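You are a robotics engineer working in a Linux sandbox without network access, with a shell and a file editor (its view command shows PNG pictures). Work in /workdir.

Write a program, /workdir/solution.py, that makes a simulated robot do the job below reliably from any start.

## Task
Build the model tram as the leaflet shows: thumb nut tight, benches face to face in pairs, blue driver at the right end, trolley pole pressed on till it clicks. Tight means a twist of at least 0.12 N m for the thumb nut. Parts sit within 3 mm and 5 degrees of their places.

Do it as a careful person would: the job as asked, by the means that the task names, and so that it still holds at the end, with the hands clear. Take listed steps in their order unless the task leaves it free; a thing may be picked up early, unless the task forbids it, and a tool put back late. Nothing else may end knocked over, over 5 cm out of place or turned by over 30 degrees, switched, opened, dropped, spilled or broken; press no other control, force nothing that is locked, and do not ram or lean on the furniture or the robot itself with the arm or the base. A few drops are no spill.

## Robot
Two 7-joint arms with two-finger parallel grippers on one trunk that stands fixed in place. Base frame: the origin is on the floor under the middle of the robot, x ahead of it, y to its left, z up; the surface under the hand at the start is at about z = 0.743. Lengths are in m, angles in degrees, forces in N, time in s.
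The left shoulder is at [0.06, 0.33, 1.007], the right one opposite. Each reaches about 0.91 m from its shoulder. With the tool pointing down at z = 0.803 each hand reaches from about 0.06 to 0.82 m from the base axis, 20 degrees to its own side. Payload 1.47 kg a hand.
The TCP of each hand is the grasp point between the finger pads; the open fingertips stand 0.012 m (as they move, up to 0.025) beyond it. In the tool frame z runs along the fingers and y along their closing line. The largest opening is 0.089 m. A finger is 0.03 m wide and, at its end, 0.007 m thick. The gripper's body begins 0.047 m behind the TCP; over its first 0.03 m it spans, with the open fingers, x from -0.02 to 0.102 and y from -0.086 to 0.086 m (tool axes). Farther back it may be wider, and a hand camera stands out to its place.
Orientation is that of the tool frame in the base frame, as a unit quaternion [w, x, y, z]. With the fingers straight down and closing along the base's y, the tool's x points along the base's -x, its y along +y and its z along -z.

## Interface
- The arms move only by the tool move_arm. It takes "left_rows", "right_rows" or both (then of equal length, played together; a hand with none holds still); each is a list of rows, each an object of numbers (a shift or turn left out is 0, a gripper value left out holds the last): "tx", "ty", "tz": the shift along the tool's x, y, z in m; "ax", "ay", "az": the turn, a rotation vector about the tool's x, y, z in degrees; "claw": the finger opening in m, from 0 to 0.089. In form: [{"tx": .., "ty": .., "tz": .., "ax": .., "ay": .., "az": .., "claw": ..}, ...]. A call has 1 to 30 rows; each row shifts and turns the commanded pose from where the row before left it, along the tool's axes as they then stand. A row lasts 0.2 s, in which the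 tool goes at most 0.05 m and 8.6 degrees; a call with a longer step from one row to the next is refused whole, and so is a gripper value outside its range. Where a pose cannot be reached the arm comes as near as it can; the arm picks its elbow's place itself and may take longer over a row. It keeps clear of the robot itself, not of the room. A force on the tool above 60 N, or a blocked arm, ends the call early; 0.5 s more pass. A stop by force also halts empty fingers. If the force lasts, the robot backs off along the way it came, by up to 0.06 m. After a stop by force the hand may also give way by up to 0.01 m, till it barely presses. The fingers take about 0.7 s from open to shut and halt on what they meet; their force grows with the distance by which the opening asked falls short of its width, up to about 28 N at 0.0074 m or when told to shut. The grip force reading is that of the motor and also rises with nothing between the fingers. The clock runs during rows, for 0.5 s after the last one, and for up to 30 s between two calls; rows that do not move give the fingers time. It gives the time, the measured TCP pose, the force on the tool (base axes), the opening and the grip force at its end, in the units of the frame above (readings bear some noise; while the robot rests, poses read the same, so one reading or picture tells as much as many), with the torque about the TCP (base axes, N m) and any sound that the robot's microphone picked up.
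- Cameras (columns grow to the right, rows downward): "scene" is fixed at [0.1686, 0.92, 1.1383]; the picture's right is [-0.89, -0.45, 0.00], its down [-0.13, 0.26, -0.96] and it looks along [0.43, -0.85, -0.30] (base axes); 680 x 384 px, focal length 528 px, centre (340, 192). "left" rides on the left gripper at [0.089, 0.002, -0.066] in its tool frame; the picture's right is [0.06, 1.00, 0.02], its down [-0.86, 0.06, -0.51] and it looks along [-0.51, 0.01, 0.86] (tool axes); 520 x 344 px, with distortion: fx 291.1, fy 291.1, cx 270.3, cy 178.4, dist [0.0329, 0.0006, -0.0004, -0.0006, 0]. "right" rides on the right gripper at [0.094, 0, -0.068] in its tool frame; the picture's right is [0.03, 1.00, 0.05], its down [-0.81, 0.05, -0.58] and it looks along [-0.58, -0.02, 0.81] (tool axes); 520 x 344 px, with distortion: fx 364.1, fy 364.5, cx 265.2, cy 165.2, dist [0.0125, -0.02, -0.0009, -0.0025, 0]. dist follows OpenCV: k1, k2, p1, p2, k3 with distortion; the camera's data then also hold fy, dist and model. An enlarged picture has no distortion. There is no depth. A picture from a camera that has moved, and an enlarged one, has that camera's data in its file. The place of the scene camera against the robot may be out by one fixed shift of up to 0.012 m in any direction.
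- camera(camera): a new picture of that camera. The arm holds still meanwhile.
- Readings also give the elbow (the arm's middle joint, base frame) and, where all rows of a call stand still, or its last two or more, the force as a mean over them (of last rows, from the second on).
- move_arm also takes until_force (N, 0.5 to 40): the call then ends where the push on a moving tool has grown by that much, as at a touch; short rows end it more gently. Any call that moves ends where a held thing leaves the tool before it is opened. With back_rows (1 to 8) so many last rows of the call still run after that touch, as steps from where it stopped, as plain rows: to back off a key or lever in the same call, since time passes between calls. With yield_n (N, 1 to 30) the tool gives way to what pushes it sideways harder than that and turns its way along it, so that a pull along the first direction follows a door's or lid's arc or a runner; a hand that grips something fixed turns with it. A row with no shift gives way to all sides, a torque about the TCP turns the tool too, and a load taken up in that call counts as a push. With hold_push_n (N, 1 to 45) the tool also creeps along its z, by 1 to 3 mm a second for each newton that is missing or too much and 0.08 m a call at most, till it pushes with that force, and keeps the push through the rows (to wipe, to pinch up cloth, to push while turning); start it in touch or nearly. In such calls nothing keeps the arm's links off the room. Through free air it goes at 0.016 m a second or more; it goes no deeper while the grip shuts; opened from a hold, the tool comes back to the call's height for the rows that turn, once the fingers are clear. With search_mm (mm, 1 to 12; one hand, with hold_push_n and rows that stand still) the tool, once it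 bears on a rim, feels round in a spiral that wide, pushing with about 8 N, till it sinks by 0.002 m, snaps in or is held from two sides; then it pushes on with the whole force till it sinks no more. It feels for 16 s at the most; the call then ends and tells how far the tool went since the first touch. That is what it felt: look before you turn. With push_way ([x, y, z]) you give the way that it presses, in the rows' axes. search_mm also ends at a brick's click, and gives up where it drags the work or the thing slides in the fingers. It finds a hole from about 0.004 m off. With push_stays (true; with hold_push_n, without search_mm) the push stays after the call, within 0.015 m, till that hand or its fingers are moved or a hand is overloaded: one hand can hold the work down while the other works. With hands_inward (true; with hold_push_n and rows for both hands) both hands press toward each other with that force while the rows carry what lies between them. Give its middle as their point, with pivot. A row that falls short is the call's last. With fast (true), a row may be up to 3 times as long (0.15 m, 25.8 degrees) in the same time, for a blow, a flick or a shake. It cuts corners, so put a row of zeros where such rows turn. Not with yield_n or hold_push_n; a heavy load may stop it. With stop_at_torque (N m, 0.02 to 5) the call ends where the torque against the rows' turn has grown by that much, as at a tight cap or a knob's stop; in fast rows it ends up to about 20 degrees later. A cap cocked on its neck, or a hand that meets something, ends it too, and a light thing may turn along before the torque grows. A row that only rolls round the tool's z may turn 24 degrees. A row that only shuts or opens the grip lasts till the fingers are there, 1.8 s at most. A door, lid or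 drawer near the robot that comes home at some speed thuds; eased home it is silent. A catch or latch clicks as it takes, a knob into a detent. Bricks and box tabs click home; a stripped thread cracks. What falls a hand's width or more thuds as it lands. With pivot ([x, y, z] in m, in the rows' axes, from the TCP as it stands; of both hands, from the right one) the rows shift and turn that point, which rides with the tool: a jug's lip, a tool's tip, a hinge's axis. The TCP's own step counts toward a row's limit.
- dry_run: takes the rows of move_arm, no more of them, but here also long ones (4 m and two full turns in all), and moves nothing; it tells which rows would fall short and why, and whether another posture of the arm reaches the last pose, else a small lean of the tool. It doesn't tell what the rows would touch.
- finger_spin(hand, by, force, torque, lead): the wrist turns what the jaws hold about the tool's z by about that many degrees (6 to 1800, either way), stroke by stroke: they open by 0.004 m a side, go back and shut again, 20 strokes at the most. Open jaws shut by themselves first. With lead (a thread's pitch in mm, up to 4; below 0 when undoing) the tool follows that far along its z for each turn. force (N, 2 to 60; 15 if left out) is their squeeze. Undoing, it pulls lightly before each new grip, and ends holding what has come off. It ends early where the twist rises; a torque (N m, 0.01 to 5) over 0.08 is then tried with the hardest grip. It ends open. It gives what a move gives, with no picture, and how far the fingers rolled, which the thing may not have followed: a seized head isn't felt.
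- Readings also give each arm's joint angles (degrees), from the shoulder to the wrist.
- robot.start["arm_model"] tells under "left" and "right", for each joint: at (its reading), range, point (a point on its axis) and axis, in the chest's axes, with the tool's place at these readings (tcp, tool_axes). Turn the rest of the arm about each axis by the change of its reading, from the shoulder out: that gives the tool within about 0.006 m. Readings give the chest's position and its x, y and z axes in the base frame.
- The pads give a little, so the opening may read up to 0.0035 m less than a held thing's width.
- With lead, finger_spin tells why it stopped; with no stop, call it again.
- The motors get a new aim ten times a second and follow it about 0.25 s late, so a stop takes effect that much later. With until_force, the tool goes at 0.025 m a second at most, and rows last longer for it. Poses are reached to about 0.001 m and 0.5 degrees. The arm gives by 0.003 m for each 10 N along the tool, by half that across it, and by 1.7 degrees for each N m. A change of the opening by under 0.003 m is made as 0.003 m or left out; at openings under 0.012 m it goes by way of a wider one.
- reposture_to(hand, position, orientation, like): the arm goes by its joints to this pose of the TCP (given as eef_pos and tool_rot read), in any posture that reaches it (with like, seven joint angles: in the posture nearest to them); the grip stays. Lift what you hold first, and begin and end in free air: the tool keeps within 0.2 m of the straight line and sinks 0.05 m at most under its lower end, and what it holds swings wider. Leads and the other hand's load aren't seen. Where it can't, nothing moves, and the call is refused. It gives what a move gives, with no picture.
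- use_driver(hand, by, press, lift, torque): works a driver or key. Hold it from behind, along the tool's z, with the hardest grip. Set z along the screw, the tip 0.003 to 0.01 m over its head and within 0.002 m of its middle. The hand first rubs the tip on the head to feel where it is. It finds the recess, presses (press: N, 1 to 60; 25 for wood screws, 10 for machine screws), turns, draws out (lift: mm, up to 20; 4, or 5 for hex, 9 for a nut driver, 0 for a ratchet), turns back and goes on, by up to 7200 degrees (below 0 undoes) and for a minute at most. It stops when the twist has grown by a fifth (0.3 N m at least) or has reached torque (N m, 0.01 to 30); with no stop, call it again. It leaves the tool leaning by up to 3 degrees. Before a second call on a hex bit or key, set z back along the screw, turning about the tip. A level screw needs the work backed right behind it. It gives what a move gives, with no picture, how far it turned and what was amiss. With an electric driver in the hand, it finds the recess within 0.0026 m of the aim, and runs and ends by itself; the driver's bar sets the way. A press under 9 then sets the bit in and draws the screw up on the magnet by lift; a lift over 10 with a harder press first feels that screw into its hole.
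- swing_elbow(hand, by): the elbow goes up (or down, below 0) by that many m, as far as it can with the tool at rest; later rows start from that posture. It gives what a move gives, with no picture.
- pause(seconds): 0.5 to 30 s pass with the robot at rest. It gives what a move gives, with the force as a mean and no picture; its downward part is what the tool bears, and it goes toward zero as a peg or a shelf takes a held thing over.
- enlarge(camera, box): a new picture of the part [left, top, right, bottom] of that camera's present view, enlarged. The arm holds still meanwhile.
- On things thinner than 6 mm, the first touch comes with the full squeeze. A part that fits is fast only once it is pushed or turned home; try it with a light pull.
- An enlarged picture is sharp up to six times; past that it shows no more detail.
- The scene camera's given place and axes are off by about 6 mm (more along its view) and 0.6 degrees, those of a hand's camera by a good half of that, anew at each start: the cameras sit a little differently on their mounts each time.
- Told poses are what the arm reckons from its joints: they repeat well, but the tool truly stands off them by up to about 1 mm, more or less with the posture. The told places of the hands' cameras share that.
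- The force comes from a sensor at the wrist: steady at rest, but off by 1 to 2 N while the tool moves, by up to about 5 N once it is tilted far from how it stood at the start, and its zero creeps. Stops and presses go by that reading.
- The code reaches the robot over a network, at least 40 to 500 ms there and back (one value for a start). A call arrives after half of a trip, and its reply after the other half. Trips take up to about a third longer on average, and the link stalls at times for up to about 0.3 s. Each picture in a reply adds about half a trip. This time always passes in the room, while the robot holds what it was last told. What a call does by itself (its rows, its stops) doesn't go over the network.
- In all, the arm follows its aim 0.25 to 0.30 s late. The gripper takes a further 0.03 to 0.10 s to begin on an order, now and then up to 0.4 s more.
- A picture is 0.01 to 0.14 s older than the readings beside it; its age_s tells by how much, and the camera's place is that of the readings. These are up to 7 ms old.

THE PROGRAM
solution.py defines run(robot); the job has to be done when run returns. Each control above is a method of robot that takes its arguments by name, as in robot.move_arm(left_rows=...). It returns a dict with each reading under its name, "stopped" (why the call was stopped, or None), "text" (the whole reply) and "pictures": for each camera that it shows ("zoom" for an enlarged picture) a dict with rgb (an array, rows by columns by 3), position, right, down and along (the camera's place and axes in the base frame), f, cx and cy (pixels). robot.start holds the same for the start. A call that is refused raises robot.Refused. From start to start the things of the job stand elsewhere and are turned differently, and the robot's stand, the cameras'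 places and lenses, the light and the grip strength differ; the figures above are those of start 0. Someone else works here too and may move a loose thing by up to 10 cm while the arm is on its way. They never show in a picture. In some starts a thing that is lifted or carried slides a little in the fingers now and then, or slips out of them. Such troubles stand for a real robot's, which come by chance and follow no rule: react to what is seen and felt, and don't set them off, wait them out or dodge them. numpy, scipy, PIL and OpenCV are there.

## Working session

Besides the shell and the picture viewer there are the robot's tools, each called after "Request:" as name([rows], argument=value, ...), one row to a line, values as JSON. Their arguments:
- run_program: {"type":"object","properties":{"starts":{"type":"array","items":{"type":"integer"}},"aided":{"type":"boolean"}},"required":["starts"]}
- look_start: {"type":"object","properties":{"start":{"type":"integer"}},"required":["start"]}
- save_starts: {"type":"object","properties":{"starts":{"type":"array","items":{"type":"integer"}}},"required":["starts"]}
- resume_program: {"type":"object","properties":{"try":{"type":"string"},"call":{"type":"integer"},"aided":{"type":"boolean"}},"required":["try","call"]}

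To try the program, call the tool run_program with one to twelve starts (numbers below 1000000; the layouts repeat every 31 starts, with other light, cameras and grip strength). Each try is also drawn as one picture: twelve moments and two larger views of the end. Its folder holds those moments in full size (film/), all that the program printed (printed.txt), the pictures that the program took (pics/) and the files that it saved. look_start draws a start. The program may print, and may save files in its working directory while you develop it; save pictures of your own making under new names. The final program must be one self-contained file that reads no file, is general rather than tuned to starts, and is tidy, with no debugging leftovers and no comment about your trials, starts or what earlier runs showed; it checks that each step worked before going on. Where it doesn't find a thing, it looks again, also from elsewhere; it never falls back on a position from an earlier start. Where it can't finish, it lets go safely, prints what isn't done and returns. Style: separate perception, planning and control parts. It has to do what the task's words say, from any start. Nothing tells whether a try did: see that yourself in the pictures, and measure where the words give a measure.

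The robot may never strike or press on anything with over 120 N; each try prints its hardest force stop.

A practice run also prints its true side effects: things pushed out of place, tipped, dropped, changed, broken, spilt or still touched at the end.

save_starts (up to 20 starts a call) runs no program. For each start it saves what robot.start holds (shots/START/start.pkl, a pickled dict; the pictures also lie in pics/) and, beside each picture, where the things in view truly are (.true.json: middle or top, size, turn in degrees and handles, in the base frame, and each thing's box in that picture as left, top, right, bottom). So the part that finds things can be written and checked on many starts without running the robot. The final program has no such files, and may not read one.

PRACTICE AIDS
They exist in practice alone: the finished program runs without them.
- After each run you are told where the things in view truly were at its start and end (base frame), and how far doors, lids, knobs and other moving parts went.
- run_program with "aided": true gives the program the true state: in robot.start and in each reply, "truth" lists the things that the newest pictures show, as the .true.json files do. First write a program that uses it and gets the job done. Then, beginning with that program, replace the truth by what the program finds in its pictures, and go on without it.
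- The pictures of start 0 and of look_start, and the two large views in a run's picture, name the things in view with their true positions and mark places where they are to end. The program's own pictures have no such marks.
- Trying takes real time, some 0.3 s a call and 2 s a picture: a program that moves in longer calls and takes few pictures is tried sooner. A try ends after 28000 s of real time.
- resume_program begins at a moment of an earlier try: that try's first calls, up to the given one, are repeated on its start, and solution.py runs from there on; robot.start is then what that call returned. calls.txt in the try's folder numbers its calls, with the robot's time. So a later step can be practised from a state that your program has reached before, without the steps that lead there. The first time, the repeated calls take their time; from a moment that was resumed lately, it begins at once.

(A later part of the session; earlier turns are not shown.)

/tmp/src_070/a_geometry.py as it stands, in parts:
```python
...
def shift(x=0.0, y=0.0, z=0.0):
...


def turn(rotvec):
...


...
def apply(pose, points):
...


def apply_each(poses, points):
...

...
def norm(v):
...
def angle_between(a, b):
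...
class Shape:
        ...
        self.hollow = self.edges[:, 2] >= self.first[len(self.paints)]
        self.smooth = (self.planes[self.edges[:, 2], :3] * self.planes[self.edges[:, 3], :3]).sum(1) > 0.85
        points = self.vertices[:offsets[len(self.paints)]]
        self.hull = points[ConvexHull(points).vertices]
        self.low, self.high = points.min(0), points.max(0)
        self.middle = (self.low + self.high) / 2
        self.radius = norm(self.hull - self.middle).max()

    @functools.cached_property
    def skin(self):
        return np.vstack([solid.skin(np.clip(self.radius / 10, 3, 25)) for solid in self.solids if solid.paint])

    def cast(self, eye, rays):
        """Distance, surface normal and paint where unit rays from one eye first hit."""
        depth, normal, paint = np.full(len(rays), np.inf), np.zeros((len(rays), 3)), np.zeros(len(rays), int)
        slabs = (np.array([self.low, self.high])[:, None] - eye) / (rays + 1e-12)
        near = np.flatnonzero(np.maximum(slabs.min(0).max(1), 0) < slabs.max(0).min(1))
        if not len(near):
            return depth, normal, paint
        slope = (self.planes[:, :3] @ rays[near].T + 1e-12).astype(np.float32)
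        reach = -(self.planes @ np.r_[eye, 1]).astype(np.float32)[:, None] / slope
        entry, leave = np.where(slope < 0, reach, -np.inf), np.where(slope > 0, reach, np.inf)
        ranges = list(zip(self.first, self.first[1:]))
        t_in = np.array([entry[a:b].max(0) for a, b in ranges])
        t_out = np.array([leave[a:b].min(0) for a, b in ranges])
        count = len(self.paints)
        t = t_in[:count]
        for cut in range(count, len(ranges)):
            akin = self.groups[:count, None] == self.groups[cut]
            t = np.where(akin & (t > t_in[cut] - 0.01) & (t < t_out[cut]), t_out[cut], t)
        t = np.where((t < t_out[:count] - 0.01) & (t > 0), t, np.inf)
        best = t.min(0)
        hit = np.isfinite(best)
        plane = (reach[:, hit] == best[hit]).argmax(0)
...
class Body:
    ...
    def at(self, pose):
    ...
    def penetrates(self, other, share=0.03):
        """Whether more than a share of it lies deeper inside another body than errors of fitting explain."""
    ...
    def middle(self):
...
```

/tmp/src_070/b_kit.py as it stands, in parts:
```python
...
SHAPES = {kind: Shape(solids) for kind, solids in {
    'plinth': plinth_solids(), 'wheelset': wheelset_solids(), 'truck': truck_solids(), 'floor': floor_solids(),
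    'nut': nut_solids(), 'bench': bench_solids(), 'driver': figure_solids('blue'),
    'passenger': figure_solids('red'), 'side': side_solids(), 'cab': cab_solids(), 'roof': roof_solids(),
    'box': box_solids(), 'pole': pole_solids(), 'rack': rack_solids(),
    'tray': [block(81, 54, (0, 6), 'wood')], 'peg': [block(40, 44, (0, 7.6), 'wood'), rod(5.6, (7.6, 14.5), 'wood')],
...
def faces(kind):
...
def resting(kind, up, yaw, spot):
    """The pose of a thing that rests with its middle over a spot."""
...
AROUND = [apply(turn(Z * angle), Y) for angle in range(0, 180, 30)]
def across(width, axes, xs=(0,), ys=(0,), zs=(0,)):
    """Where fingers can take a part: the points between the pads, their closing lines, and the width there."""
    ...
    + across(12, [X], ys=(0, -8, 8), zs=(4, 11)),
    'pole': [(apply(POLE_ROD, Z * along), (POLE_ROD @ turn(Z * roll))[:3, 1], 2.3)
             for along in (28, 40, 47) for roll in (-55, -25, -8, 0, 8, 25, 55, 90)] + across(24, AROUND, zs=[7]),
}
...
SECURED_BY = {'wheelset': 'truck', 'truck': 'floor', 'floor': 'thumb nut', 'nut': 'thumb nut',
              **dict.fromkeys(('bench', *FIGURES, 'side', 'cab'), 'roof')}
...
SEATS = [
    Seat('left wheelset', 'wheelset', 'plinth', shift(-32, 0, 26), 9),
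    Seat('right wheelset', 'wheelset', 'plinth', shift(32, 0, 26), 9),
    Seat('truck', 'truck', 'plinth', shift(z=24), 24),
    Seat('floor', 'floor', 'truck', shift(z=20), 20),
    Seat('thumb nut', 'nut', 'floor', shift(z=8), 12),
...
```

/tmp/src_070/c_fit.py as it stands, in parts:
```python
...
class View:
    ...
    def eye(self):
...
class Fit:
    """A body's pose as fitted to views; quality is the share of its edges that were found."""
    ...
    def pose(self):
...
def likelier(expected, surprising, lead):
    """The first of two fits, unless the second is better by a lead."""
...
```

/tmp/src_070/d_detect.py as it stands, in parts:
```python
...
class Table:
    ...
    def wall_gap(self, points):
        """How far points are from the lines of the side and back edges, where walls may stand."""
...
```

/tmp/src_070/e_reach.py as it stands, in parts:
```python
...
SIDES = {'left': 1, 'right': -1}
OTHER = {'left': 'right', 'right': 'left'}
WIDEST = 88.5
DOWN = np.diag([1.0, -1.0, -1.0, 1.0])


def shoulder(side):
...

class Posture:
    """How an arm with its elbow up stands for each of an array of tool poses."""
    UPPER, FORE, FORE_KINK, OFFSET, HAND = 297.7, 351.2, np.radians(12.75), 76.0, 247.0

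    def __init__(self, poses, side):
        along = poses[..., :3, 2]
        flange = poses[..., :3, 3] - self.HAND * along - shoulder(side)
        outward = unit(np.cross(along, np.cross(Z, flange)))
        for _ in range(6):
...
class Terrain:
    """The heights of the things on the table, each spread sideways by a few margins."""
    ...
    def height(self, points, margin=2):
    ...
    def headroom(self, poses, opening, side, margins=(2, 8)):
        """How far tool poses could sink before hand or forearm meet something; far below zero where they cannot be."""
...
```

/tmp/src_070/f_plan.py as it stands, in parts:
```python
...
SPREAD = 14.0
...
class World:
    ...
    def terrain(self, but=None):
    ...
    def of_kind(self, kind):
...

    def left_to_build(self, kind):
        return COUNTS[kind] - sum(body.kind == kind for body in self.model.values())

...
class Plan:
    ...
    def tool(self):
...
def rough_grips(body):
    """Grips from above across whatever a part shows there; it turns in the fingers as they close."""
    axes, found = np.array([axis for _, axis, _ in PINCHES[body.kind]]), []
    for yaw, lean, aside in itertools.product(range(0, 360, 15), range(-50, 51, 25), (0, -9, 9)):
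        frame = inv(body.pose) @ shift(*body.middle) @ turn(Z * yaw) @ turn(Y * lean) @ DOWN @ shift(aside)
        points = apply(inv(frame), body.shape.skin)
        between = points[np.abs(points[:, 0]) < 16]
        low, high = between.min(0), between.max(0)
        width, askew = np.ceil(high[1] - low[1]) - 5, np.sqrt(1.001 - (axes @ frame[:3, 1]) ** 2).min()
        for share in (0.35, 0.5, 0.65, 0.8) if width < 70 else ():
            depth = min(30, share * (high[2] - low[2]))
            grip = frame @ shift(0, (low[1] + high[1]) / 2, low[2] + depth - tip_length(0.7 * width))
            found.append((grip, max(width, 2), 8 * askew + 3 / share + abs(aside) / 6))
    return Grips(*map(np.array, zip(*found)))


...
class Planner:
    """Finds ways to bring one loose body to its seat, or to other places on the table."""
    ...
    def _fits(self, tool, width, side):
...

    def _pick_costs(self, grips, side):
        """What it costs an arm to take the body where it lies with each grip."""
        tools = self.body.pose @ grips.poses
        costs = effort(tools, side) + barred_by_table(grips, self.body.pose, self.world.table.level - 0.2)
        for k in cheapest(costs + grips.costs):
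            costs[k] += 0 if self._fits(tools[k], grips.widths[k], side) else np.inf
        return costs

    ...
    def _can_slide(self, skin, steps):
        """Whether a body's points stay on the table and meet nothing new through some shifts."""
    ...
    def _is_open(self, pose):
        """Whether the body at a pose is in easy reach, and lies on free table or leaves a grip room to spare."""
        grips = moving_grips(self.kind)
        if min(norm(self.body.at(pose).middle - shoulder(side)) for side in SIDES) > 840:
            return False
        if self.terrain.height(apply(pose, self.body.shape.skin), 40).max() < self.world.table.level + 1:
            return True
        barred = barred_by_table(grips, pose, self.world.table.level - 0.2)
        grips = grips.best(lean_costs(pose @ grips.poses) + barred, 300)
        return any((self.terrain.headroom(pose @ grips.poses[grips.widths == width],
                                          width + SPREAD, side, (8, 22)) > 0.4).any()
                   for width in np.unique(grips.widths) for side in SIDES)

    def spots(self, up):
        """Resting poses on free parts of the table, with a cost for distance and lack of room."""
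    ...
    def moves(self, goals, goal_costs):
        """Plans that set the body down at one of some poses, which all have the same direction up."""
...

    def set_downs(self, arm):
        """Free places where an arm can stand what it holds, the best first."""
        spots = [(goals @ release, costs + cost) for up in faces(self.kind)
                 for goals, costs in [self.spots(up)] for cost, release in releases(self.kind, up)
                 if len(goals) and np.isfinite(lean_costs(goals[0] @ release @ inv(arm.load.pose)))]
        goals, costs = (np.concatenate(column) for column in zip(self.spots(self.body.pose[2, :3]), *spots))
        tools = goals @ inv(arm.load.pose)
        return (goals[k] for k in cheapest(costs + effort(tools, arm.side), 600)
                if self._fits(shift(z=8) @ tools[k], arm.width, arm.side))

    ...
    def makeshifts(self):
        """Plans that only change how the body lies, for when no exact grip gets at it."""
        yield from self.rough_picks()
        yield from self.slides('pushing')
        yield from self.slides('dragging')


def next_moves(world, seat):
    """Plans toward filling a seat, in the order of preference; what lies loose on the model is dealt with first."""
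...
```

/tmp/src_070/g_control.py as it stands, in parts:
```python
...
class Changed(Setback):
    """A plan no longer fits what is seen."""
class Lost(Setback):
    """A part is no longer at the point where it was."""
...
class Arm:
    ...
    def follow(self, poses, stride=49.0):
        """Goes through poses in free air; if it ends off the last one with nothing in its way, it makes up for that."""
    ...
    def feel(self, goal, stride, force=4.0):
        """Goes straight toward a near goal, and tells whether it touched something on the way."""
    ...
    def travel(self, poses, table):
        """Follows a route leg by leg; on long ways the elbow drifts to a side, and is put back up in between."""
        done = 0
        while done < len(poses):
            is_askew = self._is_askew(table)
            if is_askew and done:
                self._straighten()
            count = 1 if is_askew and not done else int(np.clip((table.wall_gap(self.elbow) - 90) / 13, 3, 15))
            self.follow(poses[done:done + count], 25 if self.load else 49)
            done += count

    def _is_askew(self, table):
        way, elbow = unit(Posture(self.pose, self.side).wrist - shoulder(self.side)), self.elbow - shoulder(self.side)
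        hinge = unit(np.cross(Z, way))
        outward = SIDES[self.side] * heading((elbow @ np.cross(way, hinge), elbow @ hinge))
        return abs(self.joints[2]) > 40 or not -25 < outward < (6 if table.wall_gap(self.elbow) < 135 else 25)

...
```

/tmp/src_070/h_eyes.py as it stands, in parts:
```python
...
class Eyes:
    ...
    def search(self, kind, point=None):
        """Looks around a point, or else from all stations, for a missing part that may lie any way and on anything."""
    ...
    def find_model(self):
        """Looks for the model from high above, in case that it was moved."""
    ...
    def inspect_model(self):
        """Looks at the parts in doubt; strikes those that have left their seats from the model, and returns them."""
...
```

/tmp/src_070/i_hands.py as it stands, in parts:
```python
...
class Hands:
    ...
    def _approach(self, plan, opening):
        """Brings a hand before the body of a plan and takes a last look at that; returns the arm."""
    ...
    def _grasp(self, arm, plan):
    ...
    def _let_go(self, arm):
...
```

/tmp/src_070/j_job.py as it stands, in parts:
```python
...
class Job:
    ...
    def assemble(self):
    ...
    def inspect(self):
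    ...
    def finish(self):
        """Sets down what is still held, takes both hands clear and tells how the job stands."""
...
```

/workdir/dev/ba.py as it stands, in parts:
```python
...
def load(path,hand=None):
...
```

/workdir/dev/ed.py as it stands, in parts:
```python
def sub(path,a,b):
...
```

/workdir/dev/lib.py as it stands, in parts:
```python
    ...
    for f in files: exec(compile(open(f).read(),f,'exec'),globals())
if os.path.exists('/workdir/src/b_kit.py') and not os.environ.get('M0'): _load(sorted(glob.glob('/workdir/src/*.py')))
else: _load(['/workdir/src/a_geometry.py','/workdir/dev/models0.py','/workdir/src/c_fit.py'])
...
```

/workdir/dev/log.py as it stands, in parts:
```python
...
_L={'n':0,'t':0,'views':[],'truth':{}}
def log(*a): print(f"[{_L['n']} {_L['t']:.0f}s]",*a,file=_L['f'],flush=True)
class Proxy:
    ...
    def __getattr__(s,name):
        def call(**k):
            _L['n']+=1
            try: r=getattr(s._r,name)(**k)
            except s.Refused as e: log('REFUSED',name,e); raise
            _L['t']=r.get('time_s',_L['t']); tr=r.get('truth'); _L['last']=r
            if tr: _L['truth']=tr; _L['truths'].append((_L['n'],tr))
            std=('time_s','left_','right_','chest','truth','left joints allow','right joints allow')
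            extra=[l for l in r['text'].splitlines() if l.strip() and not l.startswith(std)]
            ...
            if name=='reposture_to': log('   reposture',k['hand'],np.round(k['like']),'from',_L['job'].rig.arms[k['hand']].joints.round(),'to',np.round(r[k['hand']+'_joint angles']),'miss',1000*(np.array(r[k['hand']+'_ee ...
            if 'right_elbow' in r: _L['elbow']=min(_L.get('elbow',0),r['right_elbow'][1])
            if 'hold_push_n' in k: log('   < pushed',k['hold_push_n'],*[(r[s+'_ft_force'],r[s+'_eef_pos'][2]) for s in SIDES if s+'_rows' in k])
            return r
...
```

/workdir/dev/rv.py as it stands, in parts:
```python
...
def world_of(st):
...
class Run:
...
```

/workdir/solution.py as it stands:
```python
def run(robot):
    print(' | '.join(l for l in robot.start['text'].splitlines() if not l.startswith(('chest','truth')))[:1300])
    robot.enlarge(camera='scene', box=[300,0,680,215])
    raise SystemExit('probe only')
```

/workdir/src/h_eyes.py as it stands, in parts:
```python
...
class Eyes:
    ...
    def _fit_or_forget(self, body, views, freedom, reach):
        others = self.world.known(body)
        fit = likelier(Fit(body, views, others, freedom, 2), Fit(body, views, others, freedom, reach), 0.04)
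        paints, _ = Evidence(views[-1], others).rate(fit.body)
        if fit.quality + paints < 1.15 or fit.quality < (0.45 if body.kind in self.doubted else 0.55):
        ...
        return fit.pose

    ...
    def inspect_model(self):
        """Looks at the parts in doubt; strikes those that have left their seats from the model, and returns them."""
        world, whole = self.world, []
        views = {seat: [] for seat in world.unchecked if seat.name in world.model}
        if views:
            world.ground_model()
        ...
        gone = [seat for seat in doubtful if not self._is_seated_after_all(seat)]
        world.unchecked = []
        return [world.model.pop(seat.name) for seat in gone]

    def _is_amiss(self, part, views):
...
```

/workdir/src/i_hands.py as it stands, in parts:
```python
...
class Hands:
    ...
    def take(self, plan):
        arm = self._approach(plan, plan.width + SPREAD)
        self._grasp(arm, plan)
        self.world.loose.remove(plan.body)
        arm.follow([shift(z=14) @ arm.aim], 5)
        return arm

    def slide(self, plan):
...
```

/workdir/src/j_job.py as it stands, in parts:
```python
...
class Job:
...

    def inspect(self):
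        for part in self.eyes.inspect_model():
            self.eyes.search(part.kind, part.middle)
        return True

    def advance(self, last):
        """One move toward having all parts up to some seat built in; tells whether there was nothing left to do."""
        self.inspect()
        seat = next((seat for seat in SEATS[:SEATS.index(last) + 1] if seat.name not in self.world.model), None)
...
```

```bash
cd /workdir/dev && python3 - <<'EOF'
from ed import *
sub('b_kit.py',"""[:3, 1], 2.3)
             for along in (28, 40, 47) for roll in (-55, -25, -8, 0, 8, 25, 55, 90)] + across(24, AROUND, zs=[7]),""",
"""[:3, 1], 2.5)
             for along in (28, 40, 47) for roll in (-55, -25, -8, -4, 0, 4, 8, 25, 55, 90)]
    + across(24, AROUND, zs=[7]),""")
sub('f_plan.py','''    def left_to_build(self, kind):''','''    def overhangs(self, points, margin):
        """Whether the model, grown sideways by a margin, juts out over any of some points."""
        def is_over(part):
            local = apply(inv(part.pose), points)
            beneath = local[local[:, 2] < part.shape.low[2] - 1]
            return (np.abs(beneath[:, :2]) < part.shape.high[:2] + margin).all(1).any()

        return any(is_over(self.model[name]) for name in ('truck', 'floor', 'roof') if name in self.model)

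    def left_to_build(self, kind):''')
sub('f_plan.py','''    def _pick_costs(self, grips, side):''','''    @functools.cached_property
    def _exits(self):
        """Series of level shifts after which the body can be lifted without catching on the model, the best first."""
        world, skin, on_the_spot = self.world, apply(self.body.pose, self.body.shape.skin), np.eye(4)[None]
        if self.body in world.model.values() or not world.overhangs(skin, 10):
            return [on_the_spot]
        ways = [np.array([shift(*apply(turn(Z * yaw), share * distance * X)) for share in np.linspace(0, 1, 6)])
                for distance in range(6, 66, 6) for yaw in range(0, 360, 15)]
        exits = [steps for steps in ways
                 if not world.overhangs(apply(steps[-1], skin), 10) and self._can_slide(skin, steps)]
        return exits[:20] + [on_the_spot] * (not world.overhangs(skin, 3))

    def way_out(self, tool, width, side):
        """The shift with which a grip draws the body from under the model, or None if the hand has no room for any."""
        return next((steps[-1] for steps in self._exits
                     if len(steps) == 1 or self.terrain.headroom(steps @ tool, width, side).min() > -1), None)

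    def _pick_costs(self, grips, side):''')
sub('f_plan.py','''            costs[k] += 0 if self._fits(tools[k], grips.widths[k], side) else np.inf
''','''            grip = tools[k], grips.widths[k], side
            costs[k] += 0 if self._fits(*grip) and self.way_out(*grip) is not None else np.inf
''')
sub('f_plan.py','''        if min(norm(self.body.at(pose).middle - shoulder(side)) for side in SIDES) > 840:
''','''        if remoteness(self.body.at(pose).middle) > EASY_REACH:
''')
sub('e_reach.py','''class Posture:''','''def remoteness(points):
    """How far points are from the nearer shoulder."""
    return np.min([norm(points - shoulder(side)) for side in SIDES], 0)


class Posture:''')
sub('e_reach.py','''WIDEST = 88.5
''','''WIDEST = 88.5
EASY_REACH = 840.0
''')
sub('f_plan.py','''    def set_downs(self, arm):''','''    def moves_nearer(self):
        """Plans that bring a body from far out to within easy reach, the same way up."""
        if remoteness(self.body.middle) < EASY_REACH:
            return []
        goals, costs = self.spots(self.body.pose[2, :3])
        middles = apply_each(goals, self.body.shape.middle[None])[:, 0]
        return self.moves(goals, np.where(remoteness(middles) < EASY_REACH - 40, costs, np.inf))

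    def set_downs(self, arm):''')
sub('f_plan.py','''        """Plans that only change how the body lies, for when no exact grip gets at it."""
''','''        """Plans that only change where and how the body lies, for when no exact grip gets it on."""
        yield from self.moves_nearer()
''')
sub('i_hands.py','''        arm = self._approach(plan, plan.width + SPREAD)
        self._grasp(arm, plan)
        self.world.loose.remove(plan.body)
        arm.follow([shift(z=14) @ arm.aim], 5)
        return arm
''','''        arm, body = self._approach(plan, plan.width + SPREAD), plan.body
        way_out = Planner(self.world, body).way_out(plan.tool, plan.width, plan.side)
        if way_out is None:
            raise Changed(f'the {body.kind} lies too far under the model for this grip')
        self._grasp(arm, plan)
        self.world.loose.remove(body)
        if self.world.overhangs(apply(body.pose, body.shape.skin), 10):
            self._draw_out(arm, way_out)
        else:
            arm.follow([shift(z=14) @ arm.aim], 5)
        return arm

    def _draw_out(self, arm, way_out):
        """Feels its way out from under the model with the held part, and then up past the floor."""
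        start = shift(z=2) @ arm.pose
        for goal in (start, way_out @ start, shift(z=30) @ way_out @ start):
            if arm.feel(goal, 2):
                caught = arm.carried
                self._let_go(arm)
                raise Lost(f'the {caught.kind} caught on the model', caught.kind, caught.middle)
''')
sub('h_eyes.py','''        fit = likelier(Fit(body, views, others, freedom, 2), Fit(body, views, others, freedom, reach), 0.04)
''','''        lead = 0.1 if body.kind == 'pole' else 0.04
        fit = likelier(Fit(body, views, others, freedom, 2), Fit(body, views, others, freedom, reach), lead)
''')
sub('j_job.py','''    def inspect(self):
        for part in self.eyes.inspect_model():
            self.eyes.search(part.kind, part.middle)
        return True
''','''    def inspect(self):
        """Checks the parts in doubt, and looks for those that have left their seats."""
        gone = []
        while self.world.unchecked:
            gone += self.eyes.inspect_model()
        for part in gone:
            self.eyes.search(part.kind, part.middle)
''')
sub('h_eyes.py','''        world.unchecked = []
        return [world.model.pop(seat.name) for seat in gone]
''','''        world.unchecked = [seat for seat in SEATS if any(SECURED_BY.get(seat.kind) == other.name for other in gone)]
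        return [world.model.pop(seat.name) for seat in gone]
''')
sub('h_eyes.py','''        """Looks at the parts in doubt; strikes those that have left their seats from the model, and returns them."""
''','''        """Looks at the parts in doubt; strikes those that have left their seats from the model, and returns them.

        What these held in place is then in doubt in its turn."""
''')
sub('g_control.py','''            count = 1 if is_askew and not done else int(np.clip((table.wall_gap(self.elbow) - 90) / 13, 3, 15))
''','''            count = 1 if is_askew and not done else self._leg(poses[done:done + 15], table)
''')
sub('g_control.py','''    def _is_askew(self, table):''','''    def _leg(self, poses, table):
        """How many of some poses can be followed before the elbow may have drifted near a wall."""
        outward = SIDES[self.side] * (np.array(poses)[:, 1, 3] - self.pose[1, 3])
        drift = 13 * np.arange(1, len(poses) + 1) + 0.5 * np.maximum(0, outward)
        return max(2, int((drift < table.wall_gap(self.elbow) - 95).sum()))

    def _is_askew(self, table):''')
sub('g_control.py','table.wall_gap(self.elbow) < 135','table.wall_gap(self.elbow) < 145')
sub('/workdir/dev/log.py',"""            if 'right_elbow' in r: _L['elbow']=min(_L.get('elbow',0),r['right_elbow'][1])
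""","""            if 'right_elbow' in r and _L['n']>110: _L['elbow']=min(_L.get('elbow',(999,)),*[(round(float(_L['job'].world.table.wall_gap(1000*np.array(r[s+'_elbow'])))),s,_L['n']) for s in SIDES])
""")
EOF
cd .. && python3 dev/build.py dev/log.py && cd dev && python3 t72.py 4; grep -n "class Body" -A14 ../src/a_geometry.py; python3 -c "
from lib import *
for k in ('plinth','truck','floor','roof','box','driver','bench'): print(k,SHAPES[k].low,SHAPES[k].high)
for s in SEATS: print(s.name,s.base,s.pose[:3,3],end='; ')"
```

```text
3484 lines
rod heights [np.float64(4.4), np.float64(4.0), np.float64(3.7), np.float64(3.0)] leans [ 3.  5.  9. 12. 13. 14. 18. 19. 27. 33. 42. 48. 63.] [ 3. 12. 14. 16. 18. 23. 25. 27. 33. 42. 48. 57. 63.]
[ 881. -468.] > exact w24.0 c15 [ 760. -320.] up[-0.5 -0.1 -0.9] > exact w2.5 c12 handover > 11s
[ 864. -527.] > exact w2.5 c15 handover > 1s
[660. 313.] > exact w2.5 c12 handover > 1s
[ 691. -434.] > exact w2.5 c13 handover > 1s
217:class Body:
218-    """A shape at a pose."""
219-
220-    def __init__(self, kind, pose, shape=None):
221-        self.kind, self.pose, self.shape = kind, pose, shape or SHAPES[kind]
222-        self.examined = False
223-
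224-    def at(self, pose):
225-        return Body(self.kind, pose, self.shape)
226-
227-    def members(self):
228-        if isinstance(self.shape, Assembly):
229-            return [member.at(self.pose @ member.pose) for member in self.shape.members]
230-        return [self]
231-
plinth [-130.   -55.4    0. ] [130.  55.  64.]
truck [-54. -25.   0.] [54. 25. 26.]
floor [-110.  -29.    0.] [110.  29.   8.]
roof [-112.   -27.9    0. ] [112.   27.9  31. ]
box [ -6.05 -12.9    0.  ] [ 6.05 12.9  16.2 ]
driver [-6.04 -6.04  0.  ] [ 6.04  6.04 39.  ]
bench [ -7.85 -11.9    0.  ] [ 7.85 11.9  28.4 ]
left wheelset plinth [-32.   0.  26.]; right wheelset plinth [32.  0. 26.]; truck plinth [ 0.  0. 24.]; floor truck [ 0.  0. 20.]; thumb nut floor [0. 0. 8.]; bench 1 floor [-54.   0.   3.]; bench 2 floor [-24.   0.   3.]; bench 3 floor [24.  0.  3.]; bench 4 floor [54.  0.  3.]; driver floor [74.  0.  3.]; passenger floor [-74.   0.   3.]; near side floor [  0. -21.   3.]; far side floor [ 0. 21.  3.]; right cab floor [95.  0.  3.]; left cab floor [-95.   0.   3.]; roof floor [ 0.  0. 53.]; right destination box roof [94.  0.  8.]; left destination box roof [-94.   0.   8.]; trolley pole roof [ 0.   0.  22.6]; 
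```

```bash
cd /workdir/dev && cat > t76.py <<'EOF'
# parts lying on the plinth near or under the floor
from rv import *
R=Run('071_start219'); rng=np.random.default_rng(int(sys.argv[1]))
for k in range(9):
    seat=next(s for s in SEATS if s.name==['left destination box','passenger','bench 3'][k%3])
    n=max(n for n in R.states if seat.name not in R.states[n]['model']); w=world_of(R.states[n]); b=w.of_kind(seat.kind)[0]; w.loose=[o for o in w.loose if o is b or o.kind!=b.kind]; b.examined=True
    while True:
        loc=np.array([rng.uniform(-125,125),rng.uniform(-48,48),0]); ups=faces(b.kind); pl=w.model['plinth']
        spot=apply(pl.pose,loc); spot[2]=Terrain(w.table,[pl]).height(apply(pl.pose,np.array([120,48,0.])))
        b.pose=resting(b.kind,ups[rng.integers(len(ups))],rng.uniform(0,360),spot)
        if w.overhangs(b.hull,10) and not any(b.penetrates(o,0) for o in w.model.values()) and (abs(loc[0])>105 or abs(loc[1])>26): break
    t0=time.time(); p=next(next_moves(w,seat),None)
    print(b.kind,loc.round(),b.pose[2,:3].round(1),'exits',len(Planner(w,b)._exits),p and (p.manner,p.width,round(angle_between(p.tool[:3,2],-Z)),(lambda o:o is not None and (o[:3,3]@pl.pose[:3,:3]).round())(Planner(w,b).way_out(p.tool,p.width,p.side))),f'{time.time()-t0:.0f}s',flush=True)
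EOF
(python3 t76.py 1 > /tmp/a1 2>&1 &  python3 t76.py 2 > /tmp/a2 2>&1; wait); cat /tmp/a1 /tmp/a2
cat > e4.py <<'EOF'
def experiment(job):
    for a in job.rig.arms.values(): a.aim=a.pose; a.load=None
    w=job.world; seat=next(s for s in SEATS if s.name not in w.model); w.loose=[b for b in w.loose if b.kind!=seat.kind]
    job.eyes.find_model(); job.eyes.search(seat.kind,np.array({'box':[616,-79,760.],'pole':[881,-468,742.]}[seat.kind]))
    try: job.assemble()
    except GiveUp as e: print('Giving up',e)
    job.finish()
EOF
python3 -c "
import pickle
for r in ('219','218'):
    S=pickle.load(open(f'/workdir/runs/071_start{r}/states.pkl','rb')); print([(n,list(S[n]['model'])[-1]) for n in S][-9:])"
```

```text
box [ 3. 43.  0.] [0. 0. 1.] exits 20 ('rough', np.float64(24.0), 25, array([ 7., 10., -0.])) 8s
passenger [-85.  45.   0.] [0. 0. 1.] exits 21 ('exact', np.int64(12), 0, array([ 6.,  1., -0.])) 0s
bench [104. -44.   0.] [ 0. -1.  0.] exits 21 ('exact', np.int64(16), 0, array([-2., -6.,  0.])) 5s
box [-109.   14.    0.] [1. 0. 0.] exits 20 None 32s
passenger [ 76. -30.   0.] [1. 0. 0.] exits 20 None 38s
bench [89. 35.  0.] [1. 0. 0.] exits 20 None 36s
box [-56. -47.   0.] [ 0.  0. -1.] exits 21 None 34s
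passenger [55. 32.  0.] [1. 0. 0.] exits 20 None 42s
bench [ 22. -46.   0.] [1. 0. 0.] exits 20 ('rough', np.float64(30.0), 0, array([ -1., -12.,   0.])) 3s
box [-111.  -22.    0.] [0. 0. 1.] exits 20 ('exact', np.int64(12), 15, array([ -2., -24.,   0.])) 8s
passenger [-27. -30.   0.] [1. 0. 0.] exits 20 None 37s
bench [ 3. 38.  0.] [1. 0. 0.] exits 20 None 39s
box [106.  -3.   0.] [ 0.  0. -1.] exits 20 None 37s
passenger [-98. -38.   0.] [1. 0. 0.] exits 20 None 34s
bench [-15.  38.   0.] [0. 1. 0.] exits 20 None 37s
box [  6. -27.   0.] [1. 0. 0.] exits 20 None 27s
passenger [-115.   19.    0.] [1. 0. 0.] exits 20 None 41s
bench [-82. -31.   0.] [0. 1. 0.] exits 20 None 31s
[(662, 'right cab'), (701, 'right cab'), (770, 'left cab'), (827, 'roof'), (852, 'right destination box'), (881, 'left destination box'), (913, 'left destination box'), (964, 'trolley pole'), (973, 'trolley pole')]
[(684, 'left cab'), (732, 'left cab'), (754, 'roof'), (783, 'right destination box'), (800, 'right destination box'), (826, 'left destination box'), (858, 'left destination box'), (919, 'trolley pole'), (927, 'trolley pole')]
```

```bash
cd /workdir/dev && sed -e 's/    t0=time.time(); p=next/    w.overhangs=lambda *a:False\n    t0=time.time(); p=next/' t76.py > t77.py && (python3 t77.py 1 > /tmp/a1 2>&1 &  python3 t77.py 2 > /tmp/a2 2>&1; wait); cat /tmp/a1 /tmp/a2 | cut -c1-110; cd ..; python3 dev/build.py dev/log.py dev/e4.py 071_start219:852
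```

```text
box [ 3. 43.  0.] [0. 0. 1.] exits 1 ('rough', np.float64(24.0), 25, array([0., 0., 0.])) 8s
passenger [-85.  45.   0.] [0. 0. 1.] exits 1 ('exact', np.int64(12), 0, array([0., 0., 0.])) 0s
bench [104. -44.   0.] [ 0. -1.  0.] exits 1 ('exact', np.int64(16), 0, array([0., 0., 0.])) 5s
box [-109.   14.    0.] [1. 0. 0.] exits 1 None 35s
passenger [ 76. -30.   0.] [1. 0. 0.] exits 1 None 41s
bench [89. 35.  0.] [1. 0. 0.] exits 1 None 39s
box [-56. -47.   0.] [ 0.  0. -1.] exits 1 None 35s
passenger [55. 32.  0.] [1. 0. 0.] exits 1 None 45s
bench [ 22. -46.   0.] [1. 0. 0.] exits 1 ('rough', np.float64(30.0), 0, array([0., 0., 0.])) 3s
box [-111.  -22.    0.] [0. 0. 1.] exits 1 ('exact', np.int64(12), 15, array([0., 0., 0.])) 8s
passenger [-27. -30.   0.] [1. 0. 0.] exits 1 None 39s
bench [ 3. 38.  0.] [1. 0. 0.] exits 1 None 42s
box [106.  -3.   0.] [ 0.  0. -1.] exits 1 None 39s
passenger [-98. -38.   0.] [1. 0. 0.] exits 1 None 35s
bench [-15.  38.   0.] [0. 1. 0.] exits 1 None 40s
box [  6. -27.   0.] [1. 0. 0.] exits 1 None 29s
passenger [-115.   19.    0.] [1. 0. 0.] exits 1 None 42s
bench [-82. -31.   0.] [0. 1. 0.] exits 1 None 33s
3496 lines
```

Request:
resume_program(try="070_start219", call=931, aided=true)

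```text
start 219: the program ran to its end; ended at 1844 s after 240 calls; force stops 0; side effects: none; picture: runs/076_start219/film.png
truly, at the start (base frame, m): cobbled plinth middle [0.646, 0.052, 0.768], turned 126.0 degrees; wheelset middle [0.346, 0.359, 0.747], turned -34.0 degrees; wheelset middle [0.528, -0.208, 0.747], turned -83.0 degrees; tram truck middle [0.381, 0.205, 0.749], turned 96.0 degrees; tram floor middle [0.469, -0.01, 0.74], turned -92.0 degrees; tram bench middle [0.616, -0.132, 0.751], turned -180.0 degrees; tram bench middle [0.442, -0.297, 0.751], turned -147.0 degrees; tram bench middle [0.73, -0.196, 0.751], turned -140.0 degrees; tram bench middle [0.462, -0.441, 0.751], turned -156.0 degrees; driver figure middle [0.462, -0.166, 0.756], turned 82.0 degrees; passenger figure middle [0.416, -0.332, 0.756], turned 112.0 degrees; tram side middle [0.515, 0.268, 0.768], turned -59.0 degrees; tram side middle [0.552, 0.291, 0.768], turned 121.0 degrees; tram cab middle [0.385, -0.492, 0.764], turned 170.0 degrees; tram cab middle [0.651, -0.19, 0.764], turned 149.0 degrees; tram roof middle [0.779, 0.364, 0.752], turned -63.0 degrees
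truly, at the end (base frame, m): cobbled plinth middle [0.603, 0.041, 0.768], turned 109.0 degrees; tram truck middle [0.603, 0.041, 0.773], turned 109.0 degrees; tram floor middle [0.603, 0.041, 0.784], turned -71.0 degrees; tram bench middle [0.585, 0.092, 0.798], turned -71.0 degrees; driver figure middle [0.579, 0.11, 0.803], turned -171.0 degrees; tram side middle [0.583, 0.034, 0.811], turned -71.0 degrees; tram side middle [0.623, 0.048, 0.811], turned 109.0 degrees; tram cab middle [0.634, -0.049, 0.811], turned -71.0 degrees; tram cab middle [0.571, 0.131, 0.811], turned 109.0 degrees; tram roof middle [0.603, 0.04, 0.849], turned -71.0 degrees; destination box middle [0.635, -0.048, 0.85], turned -71.0 degrees; destination box middle [0.572, 0.129, 0.85], turned 109.0 degrees; trolley pole middle [0.612, 0.016, 0.881], turned 109.0 degrees; wall holder middle [0.534, 0.28, 0.741], turned -59.0 degrees; wheel rest middle [0.42, 0.378, 0.74], turned 89.0 degrees; pole rest middle [0.657, -0.321, 0.744], turned -84.0 degrees
Setback: the pole slipped out of the fingers
The tram is built.
```

```bash
cd /workdir && grep -v "fit \|note" runs/076_start219/log.txt | sed -n 1,9p | cut -c1-170; tail -1 runs/076_start219/log.txt; python3 dev/build.py dev/log.py dev/e4.py 071_start218:826
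```

```text
[860 1468s]    reposture left [26. 11.  0. 85.  1. 72. -2.] from [-12.  11.  43.  85.  -8.  72.   3.] to [25. 12.  1. 68.  0. 85. -2.] miss [0.05 0.07 0.18] []
[880 1496s]   PIN box [616. -79. 760.] 23 (array([617., -78., 761.]), array([-0.06, -0.13,  0.99])) 0.88
[895 1518s] INSPECTED 2 []
[895 1518s] PLAN left destination box left box [617. -78. 761.] cost 12.1 w12 lean 23 up [-0.1 -0.1  1. ] [ 600. -200.  736.] [0. 0. 1.] to 15
[904 1542s]   grasp 12.0/12 [0.01 0.   0.43 0.   0.13 0.  ] [0.1 0.4 0.1]
[912 1559s]     felt True 5.32 above goal; xy [-0.25  0.25] F [0.2 0.3 0.3]
[917 1564s]    reposture left [46. 52.  0. 73. -5. 50. 19.] from [ 26.  52.  31.  73. -38.  50.  36.] to [ 42.  43.   7.  69. -11.  54.  21.] miss [-0.3  -0.85  0.66] []
[923 1574s]    reposture right [-35. -27.  -0. 136.  -0.  66. -35.] from [ 12. -27. -42. 136. -19.  66. -19.] to [-34. -21.  -1. 127.  -0.  74. -35.] miss [-0.19 -0.28 -0
[934 1590s]   PIN box [ 600. -200.  745.] 12 (array([ 601., -198.,  745.]), array([ 0., -0.,  1.])) 0.82
[1092 1844s] END real 400 cpu 65 elbow (264, 'right', 883) MB 383
3496 lines
```

Request:
resume_program(try="070_start218", call=861, aided=true)

```text
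start 218: the program ran to its end; ended at 1792 s after 174 calls; force stops 0; side effects: none; picture: runs/077_start218/film.png
truly, at the start (base frame, m): cobbled plinth middle [0.738, -0.174, 0.767], turned -98.0 degrees; wheelset middle [0.707, -0.585, 0.746], turned 94.0 degrees; wheelset middle [0.704, 0.384, 0.746], turned -79.0 degrees; tram truck middle [0.556, 0.065, 0.748], turned 177.0 degrees; tram floor middle [0.577, -0.11, 0.739], turned -89.0 degrees; tram bench middle [0.502, -0.304, 0.75], turned 2.0 degrees; tram bench middle [0.545, -0.32, 0.75], turned 129.0 degrees; tram bench middle [0.55, -0.463, 0.75], turned 143.0 degrees; tram bench middle [0.505, -0.458, 0.75], turned 151.0 degrees; driver figure middle [0.675, -0.342, 0.755], turned 127.0 degrees; passenger figure middle [0.481, -0.347, 0.755], turned -70.0 degrees; tram side middle [0.673, 0.178, 0.767], turned -97.0 degrees; tram side middle [0.717, 0.173, 0.767], turned 83.0 degrees; tram cab middle [0.618, -0.364, 0.763], turned -86.0 degrees; tram cab middle [0.562, -0.544, 0.763], turned 121.0 degrees; tram roof middle [0.882, 0.251, 0.751], turned 148.0 degrees
truly, at the end (base frame, m): cobbled plinth middle [0.557, -0.123, 0.767], turned -100.0 degrees; tram truck middle [0.558, -0.123, 0.772], turned 80.0 degrees; tram floor middle [0.558, -0.123, 0.783], turned -100.0 degrees; tram side middle [0.538, -0.119, 0.81], turned -100.0 degrees; tram cab middle [0.542, -0.217, 0.81], turned -100.0 degrees; tram cab middle [0.575, -0.03, 0.81], turned 80.0 degrees; tram roof middle [0.559, -0.123, 0.848], turned 80.0 degrees; destination box middle [0.543, -0.216, 0.849], turned 80.0 degrees; destination box middle [0.575, -0.03, 0.849], turned -100.0 degrees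; trolley pole middle [0.563, -0.097, 0.88], turned -100.0 degrees; wheel rest middle [0.576, 0.276, 0.739], turned 109.0 degrees; wall holder middle [0.695, 0.176, 0.74], turned -97.0 degrees
Setback: the trolley pole points aside
The tram is built.
```

```bash
cd /workdir && rm -rf /tmp/src_077 && cp -r src /tmp/src_077 && cd dev && python3 - <<'EOF'
from ed import *
sub('f_plan.py',"range(-50, 51, 25), (0, -9, 9)):","range(-50, 51, 25), (0, -9, 9, -15, 15)):")
EOF
(python3 t76.py 1 > /tmp/a1 2>&1 &  python3 t76.py 2 > /tmp/a2 2>&1; wait); cat /tmp/a1 /tmp/a2 | cut -c1-120; grep -n "def plinth_solids" -A12 ../src/b_kit.py; grep -n "def finger_solids" -A10 ../src/b_kit.py
```

```text
box [ 3. 43.  0.] [0. 0. 1.] exits 20 ('rough', np.float64(24.0), 25, array([ 7., 10., -0.])) 12s
passenger [-85.  45.   0.] [0. 0. 1.] exits 21 ('exact', np.int64(12), 0, array([ 6.,  1., -0.])) 0s
bench [104. -44.   0.] [ 0. -1.  0.] exits 21 ('exact', np.int64(16), 0, array([-2., -6.,  0.])) 6s
box [-109.   14.    0.] [1. 0. 0.] exits 20 None 42s
passenger [ 76. -30.   0.] [1. 0. 0.] exits 20 None 49s
bench [89. 35.  0.] [1. 0. 0.] exits 20 ('rough', np.float64(26.0), 25, array([ 8., 23., -0.])) 5s
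box [-56. -47.   0.] [ 0.  0. -1.] exits 21 None 38s
passenger [55. 32.  0.] [1. 0. 0.] exits 20 None 48s
bench [ 22. -46.   0.] [1. 0. 0.] exits 20 ('rough', np.float64(24.0), 0, array([ -1., -12.,   0.])) 4s
box [-111.  -22.    0.] [0. 0. 1.] exits 20 ('exact', np.int64(12), 15, array([ -2., -24.,   0.])) 10s
passenger [-27. -30.   0.] [1. 0. 0.] exits 20 None 47s
bench [ 3. 38.  0.] [1. 0. 0.] exits 20 ('rough', np.float64(26.0), 0, array([10., 15., -0.])) 7s
box [106.  -3.   0.] [ 0.  0. -1.] exits 20 None 47s
passenger [-98. -38.   0.] [1. 0. 0.] exits 20 ('rough', np.float64(22.0), 0, array([ -6., -17.,   0.])) 4s
bench [-15.  38.   0.] [0. 1. 0.] exits 20 ('rough', np.float64(27.0), 0, array([10., 15., -0.])) 5s
box [  6. -27.   0.] [1. 0. 0.] exits 20 None 32s
passenger [-115.   19.    0.] [1. 0. 0.] exits 20 ('rough', np.float64(19.0), 25, array([-16.,  18.,  -0.])) 5s
bench [-82. -31.   0.] [0. 1. 0.] exits 20 None 35s
19:def plinth_solids():
20-    solids = [block(260, 110, (0, 11.99), 'kerb'), block(260, 110, (11.97, 12), 'cobble'),
21-              block(60, (-55.4, -54), (1.5, 10), 'brass'), block(26, 20, (12, 40), 'black'),
22-              lathe([(6, 40), (6, 62.5), (4, 64)], 'steel')]
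23-    for y in (-15, 15):
24-        solids.append(block(260, 2.6, (12, 15), 'kerb', (0, y)))
25-        for x, way in itertools.product((-32, 32), ENDS):
26-            solids.append(Solid([(x + way * dx, y + dy, z) for dy in (-3, 3) for dx, z in
27-                                 ((5.2, 15), (5.2, 16.5), (11, 22.5), (14, 22.5), (14, 15))], 'black'))
28-    return solids
29-
30-
31-def wheelset_solids():
124:def finger_solids():
125-    """One finger and its links; the origin is at the tip of its pad, z runs toward the tip."""
126-    links = np.vstack([block(28, (2, 16), (-40, -34)).points, block(28, (-8, 54), (-75, -62)).points])
127-    return [block(29, (0, 2), (-36, -0.5), 'finger'), block(31, (2, 7.1), (-37, 0), 'finger'),
128-            block(16, (7.1, 14), (-45, -8.2), 'finger'), Solid(links, 'finger')]
129-
130-
131-SHAPES = {kind: Shape(solids) for kind, solids in {
132-    'plinth': plinth_solids(), 'wheelset': wheelset_solids(), 'truck': truck_solids(), 'floor': floor_solids(),
133-    'nut': nut_solids(), 'bench': bench_solids(), 'driver': figure_solids('blue'),
134-    'passenger': figure_solids('red'), 'side': side_solids(), 'cab': cab_solids(), 'roof': roof_solids(),
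```

```bash
cd /workdir/dev && python3 - <<'EOF'
from ed import *
sub('f_plan.py',"8 * askew + 3 / share + abs(aside) / 6","8 * askew + 3 / share + (aside / 7) ** 2")
EOF
cd .. && python3 dev/build.py && awk 'length>120' solution.py | wc -l; grep -n "truth\|pickle\|log(" solution.py | head -3; cp solution.py /tmp/solution_078.py; rm -rf /tmp/src_078; cp -r src /tmp/src_078
```

```text
3386 lines
0
614:    r, g, b = np.moveaxis(np.log(np.asarray(rgb, np.float32) + 10), -1, 0)
619:    return np.log(np.asarray(rgb, np.float32).mean(-1) + 10)
642:    r, g, b = np.moveaxis(np.log(smooth + 4), -1, 0)
```

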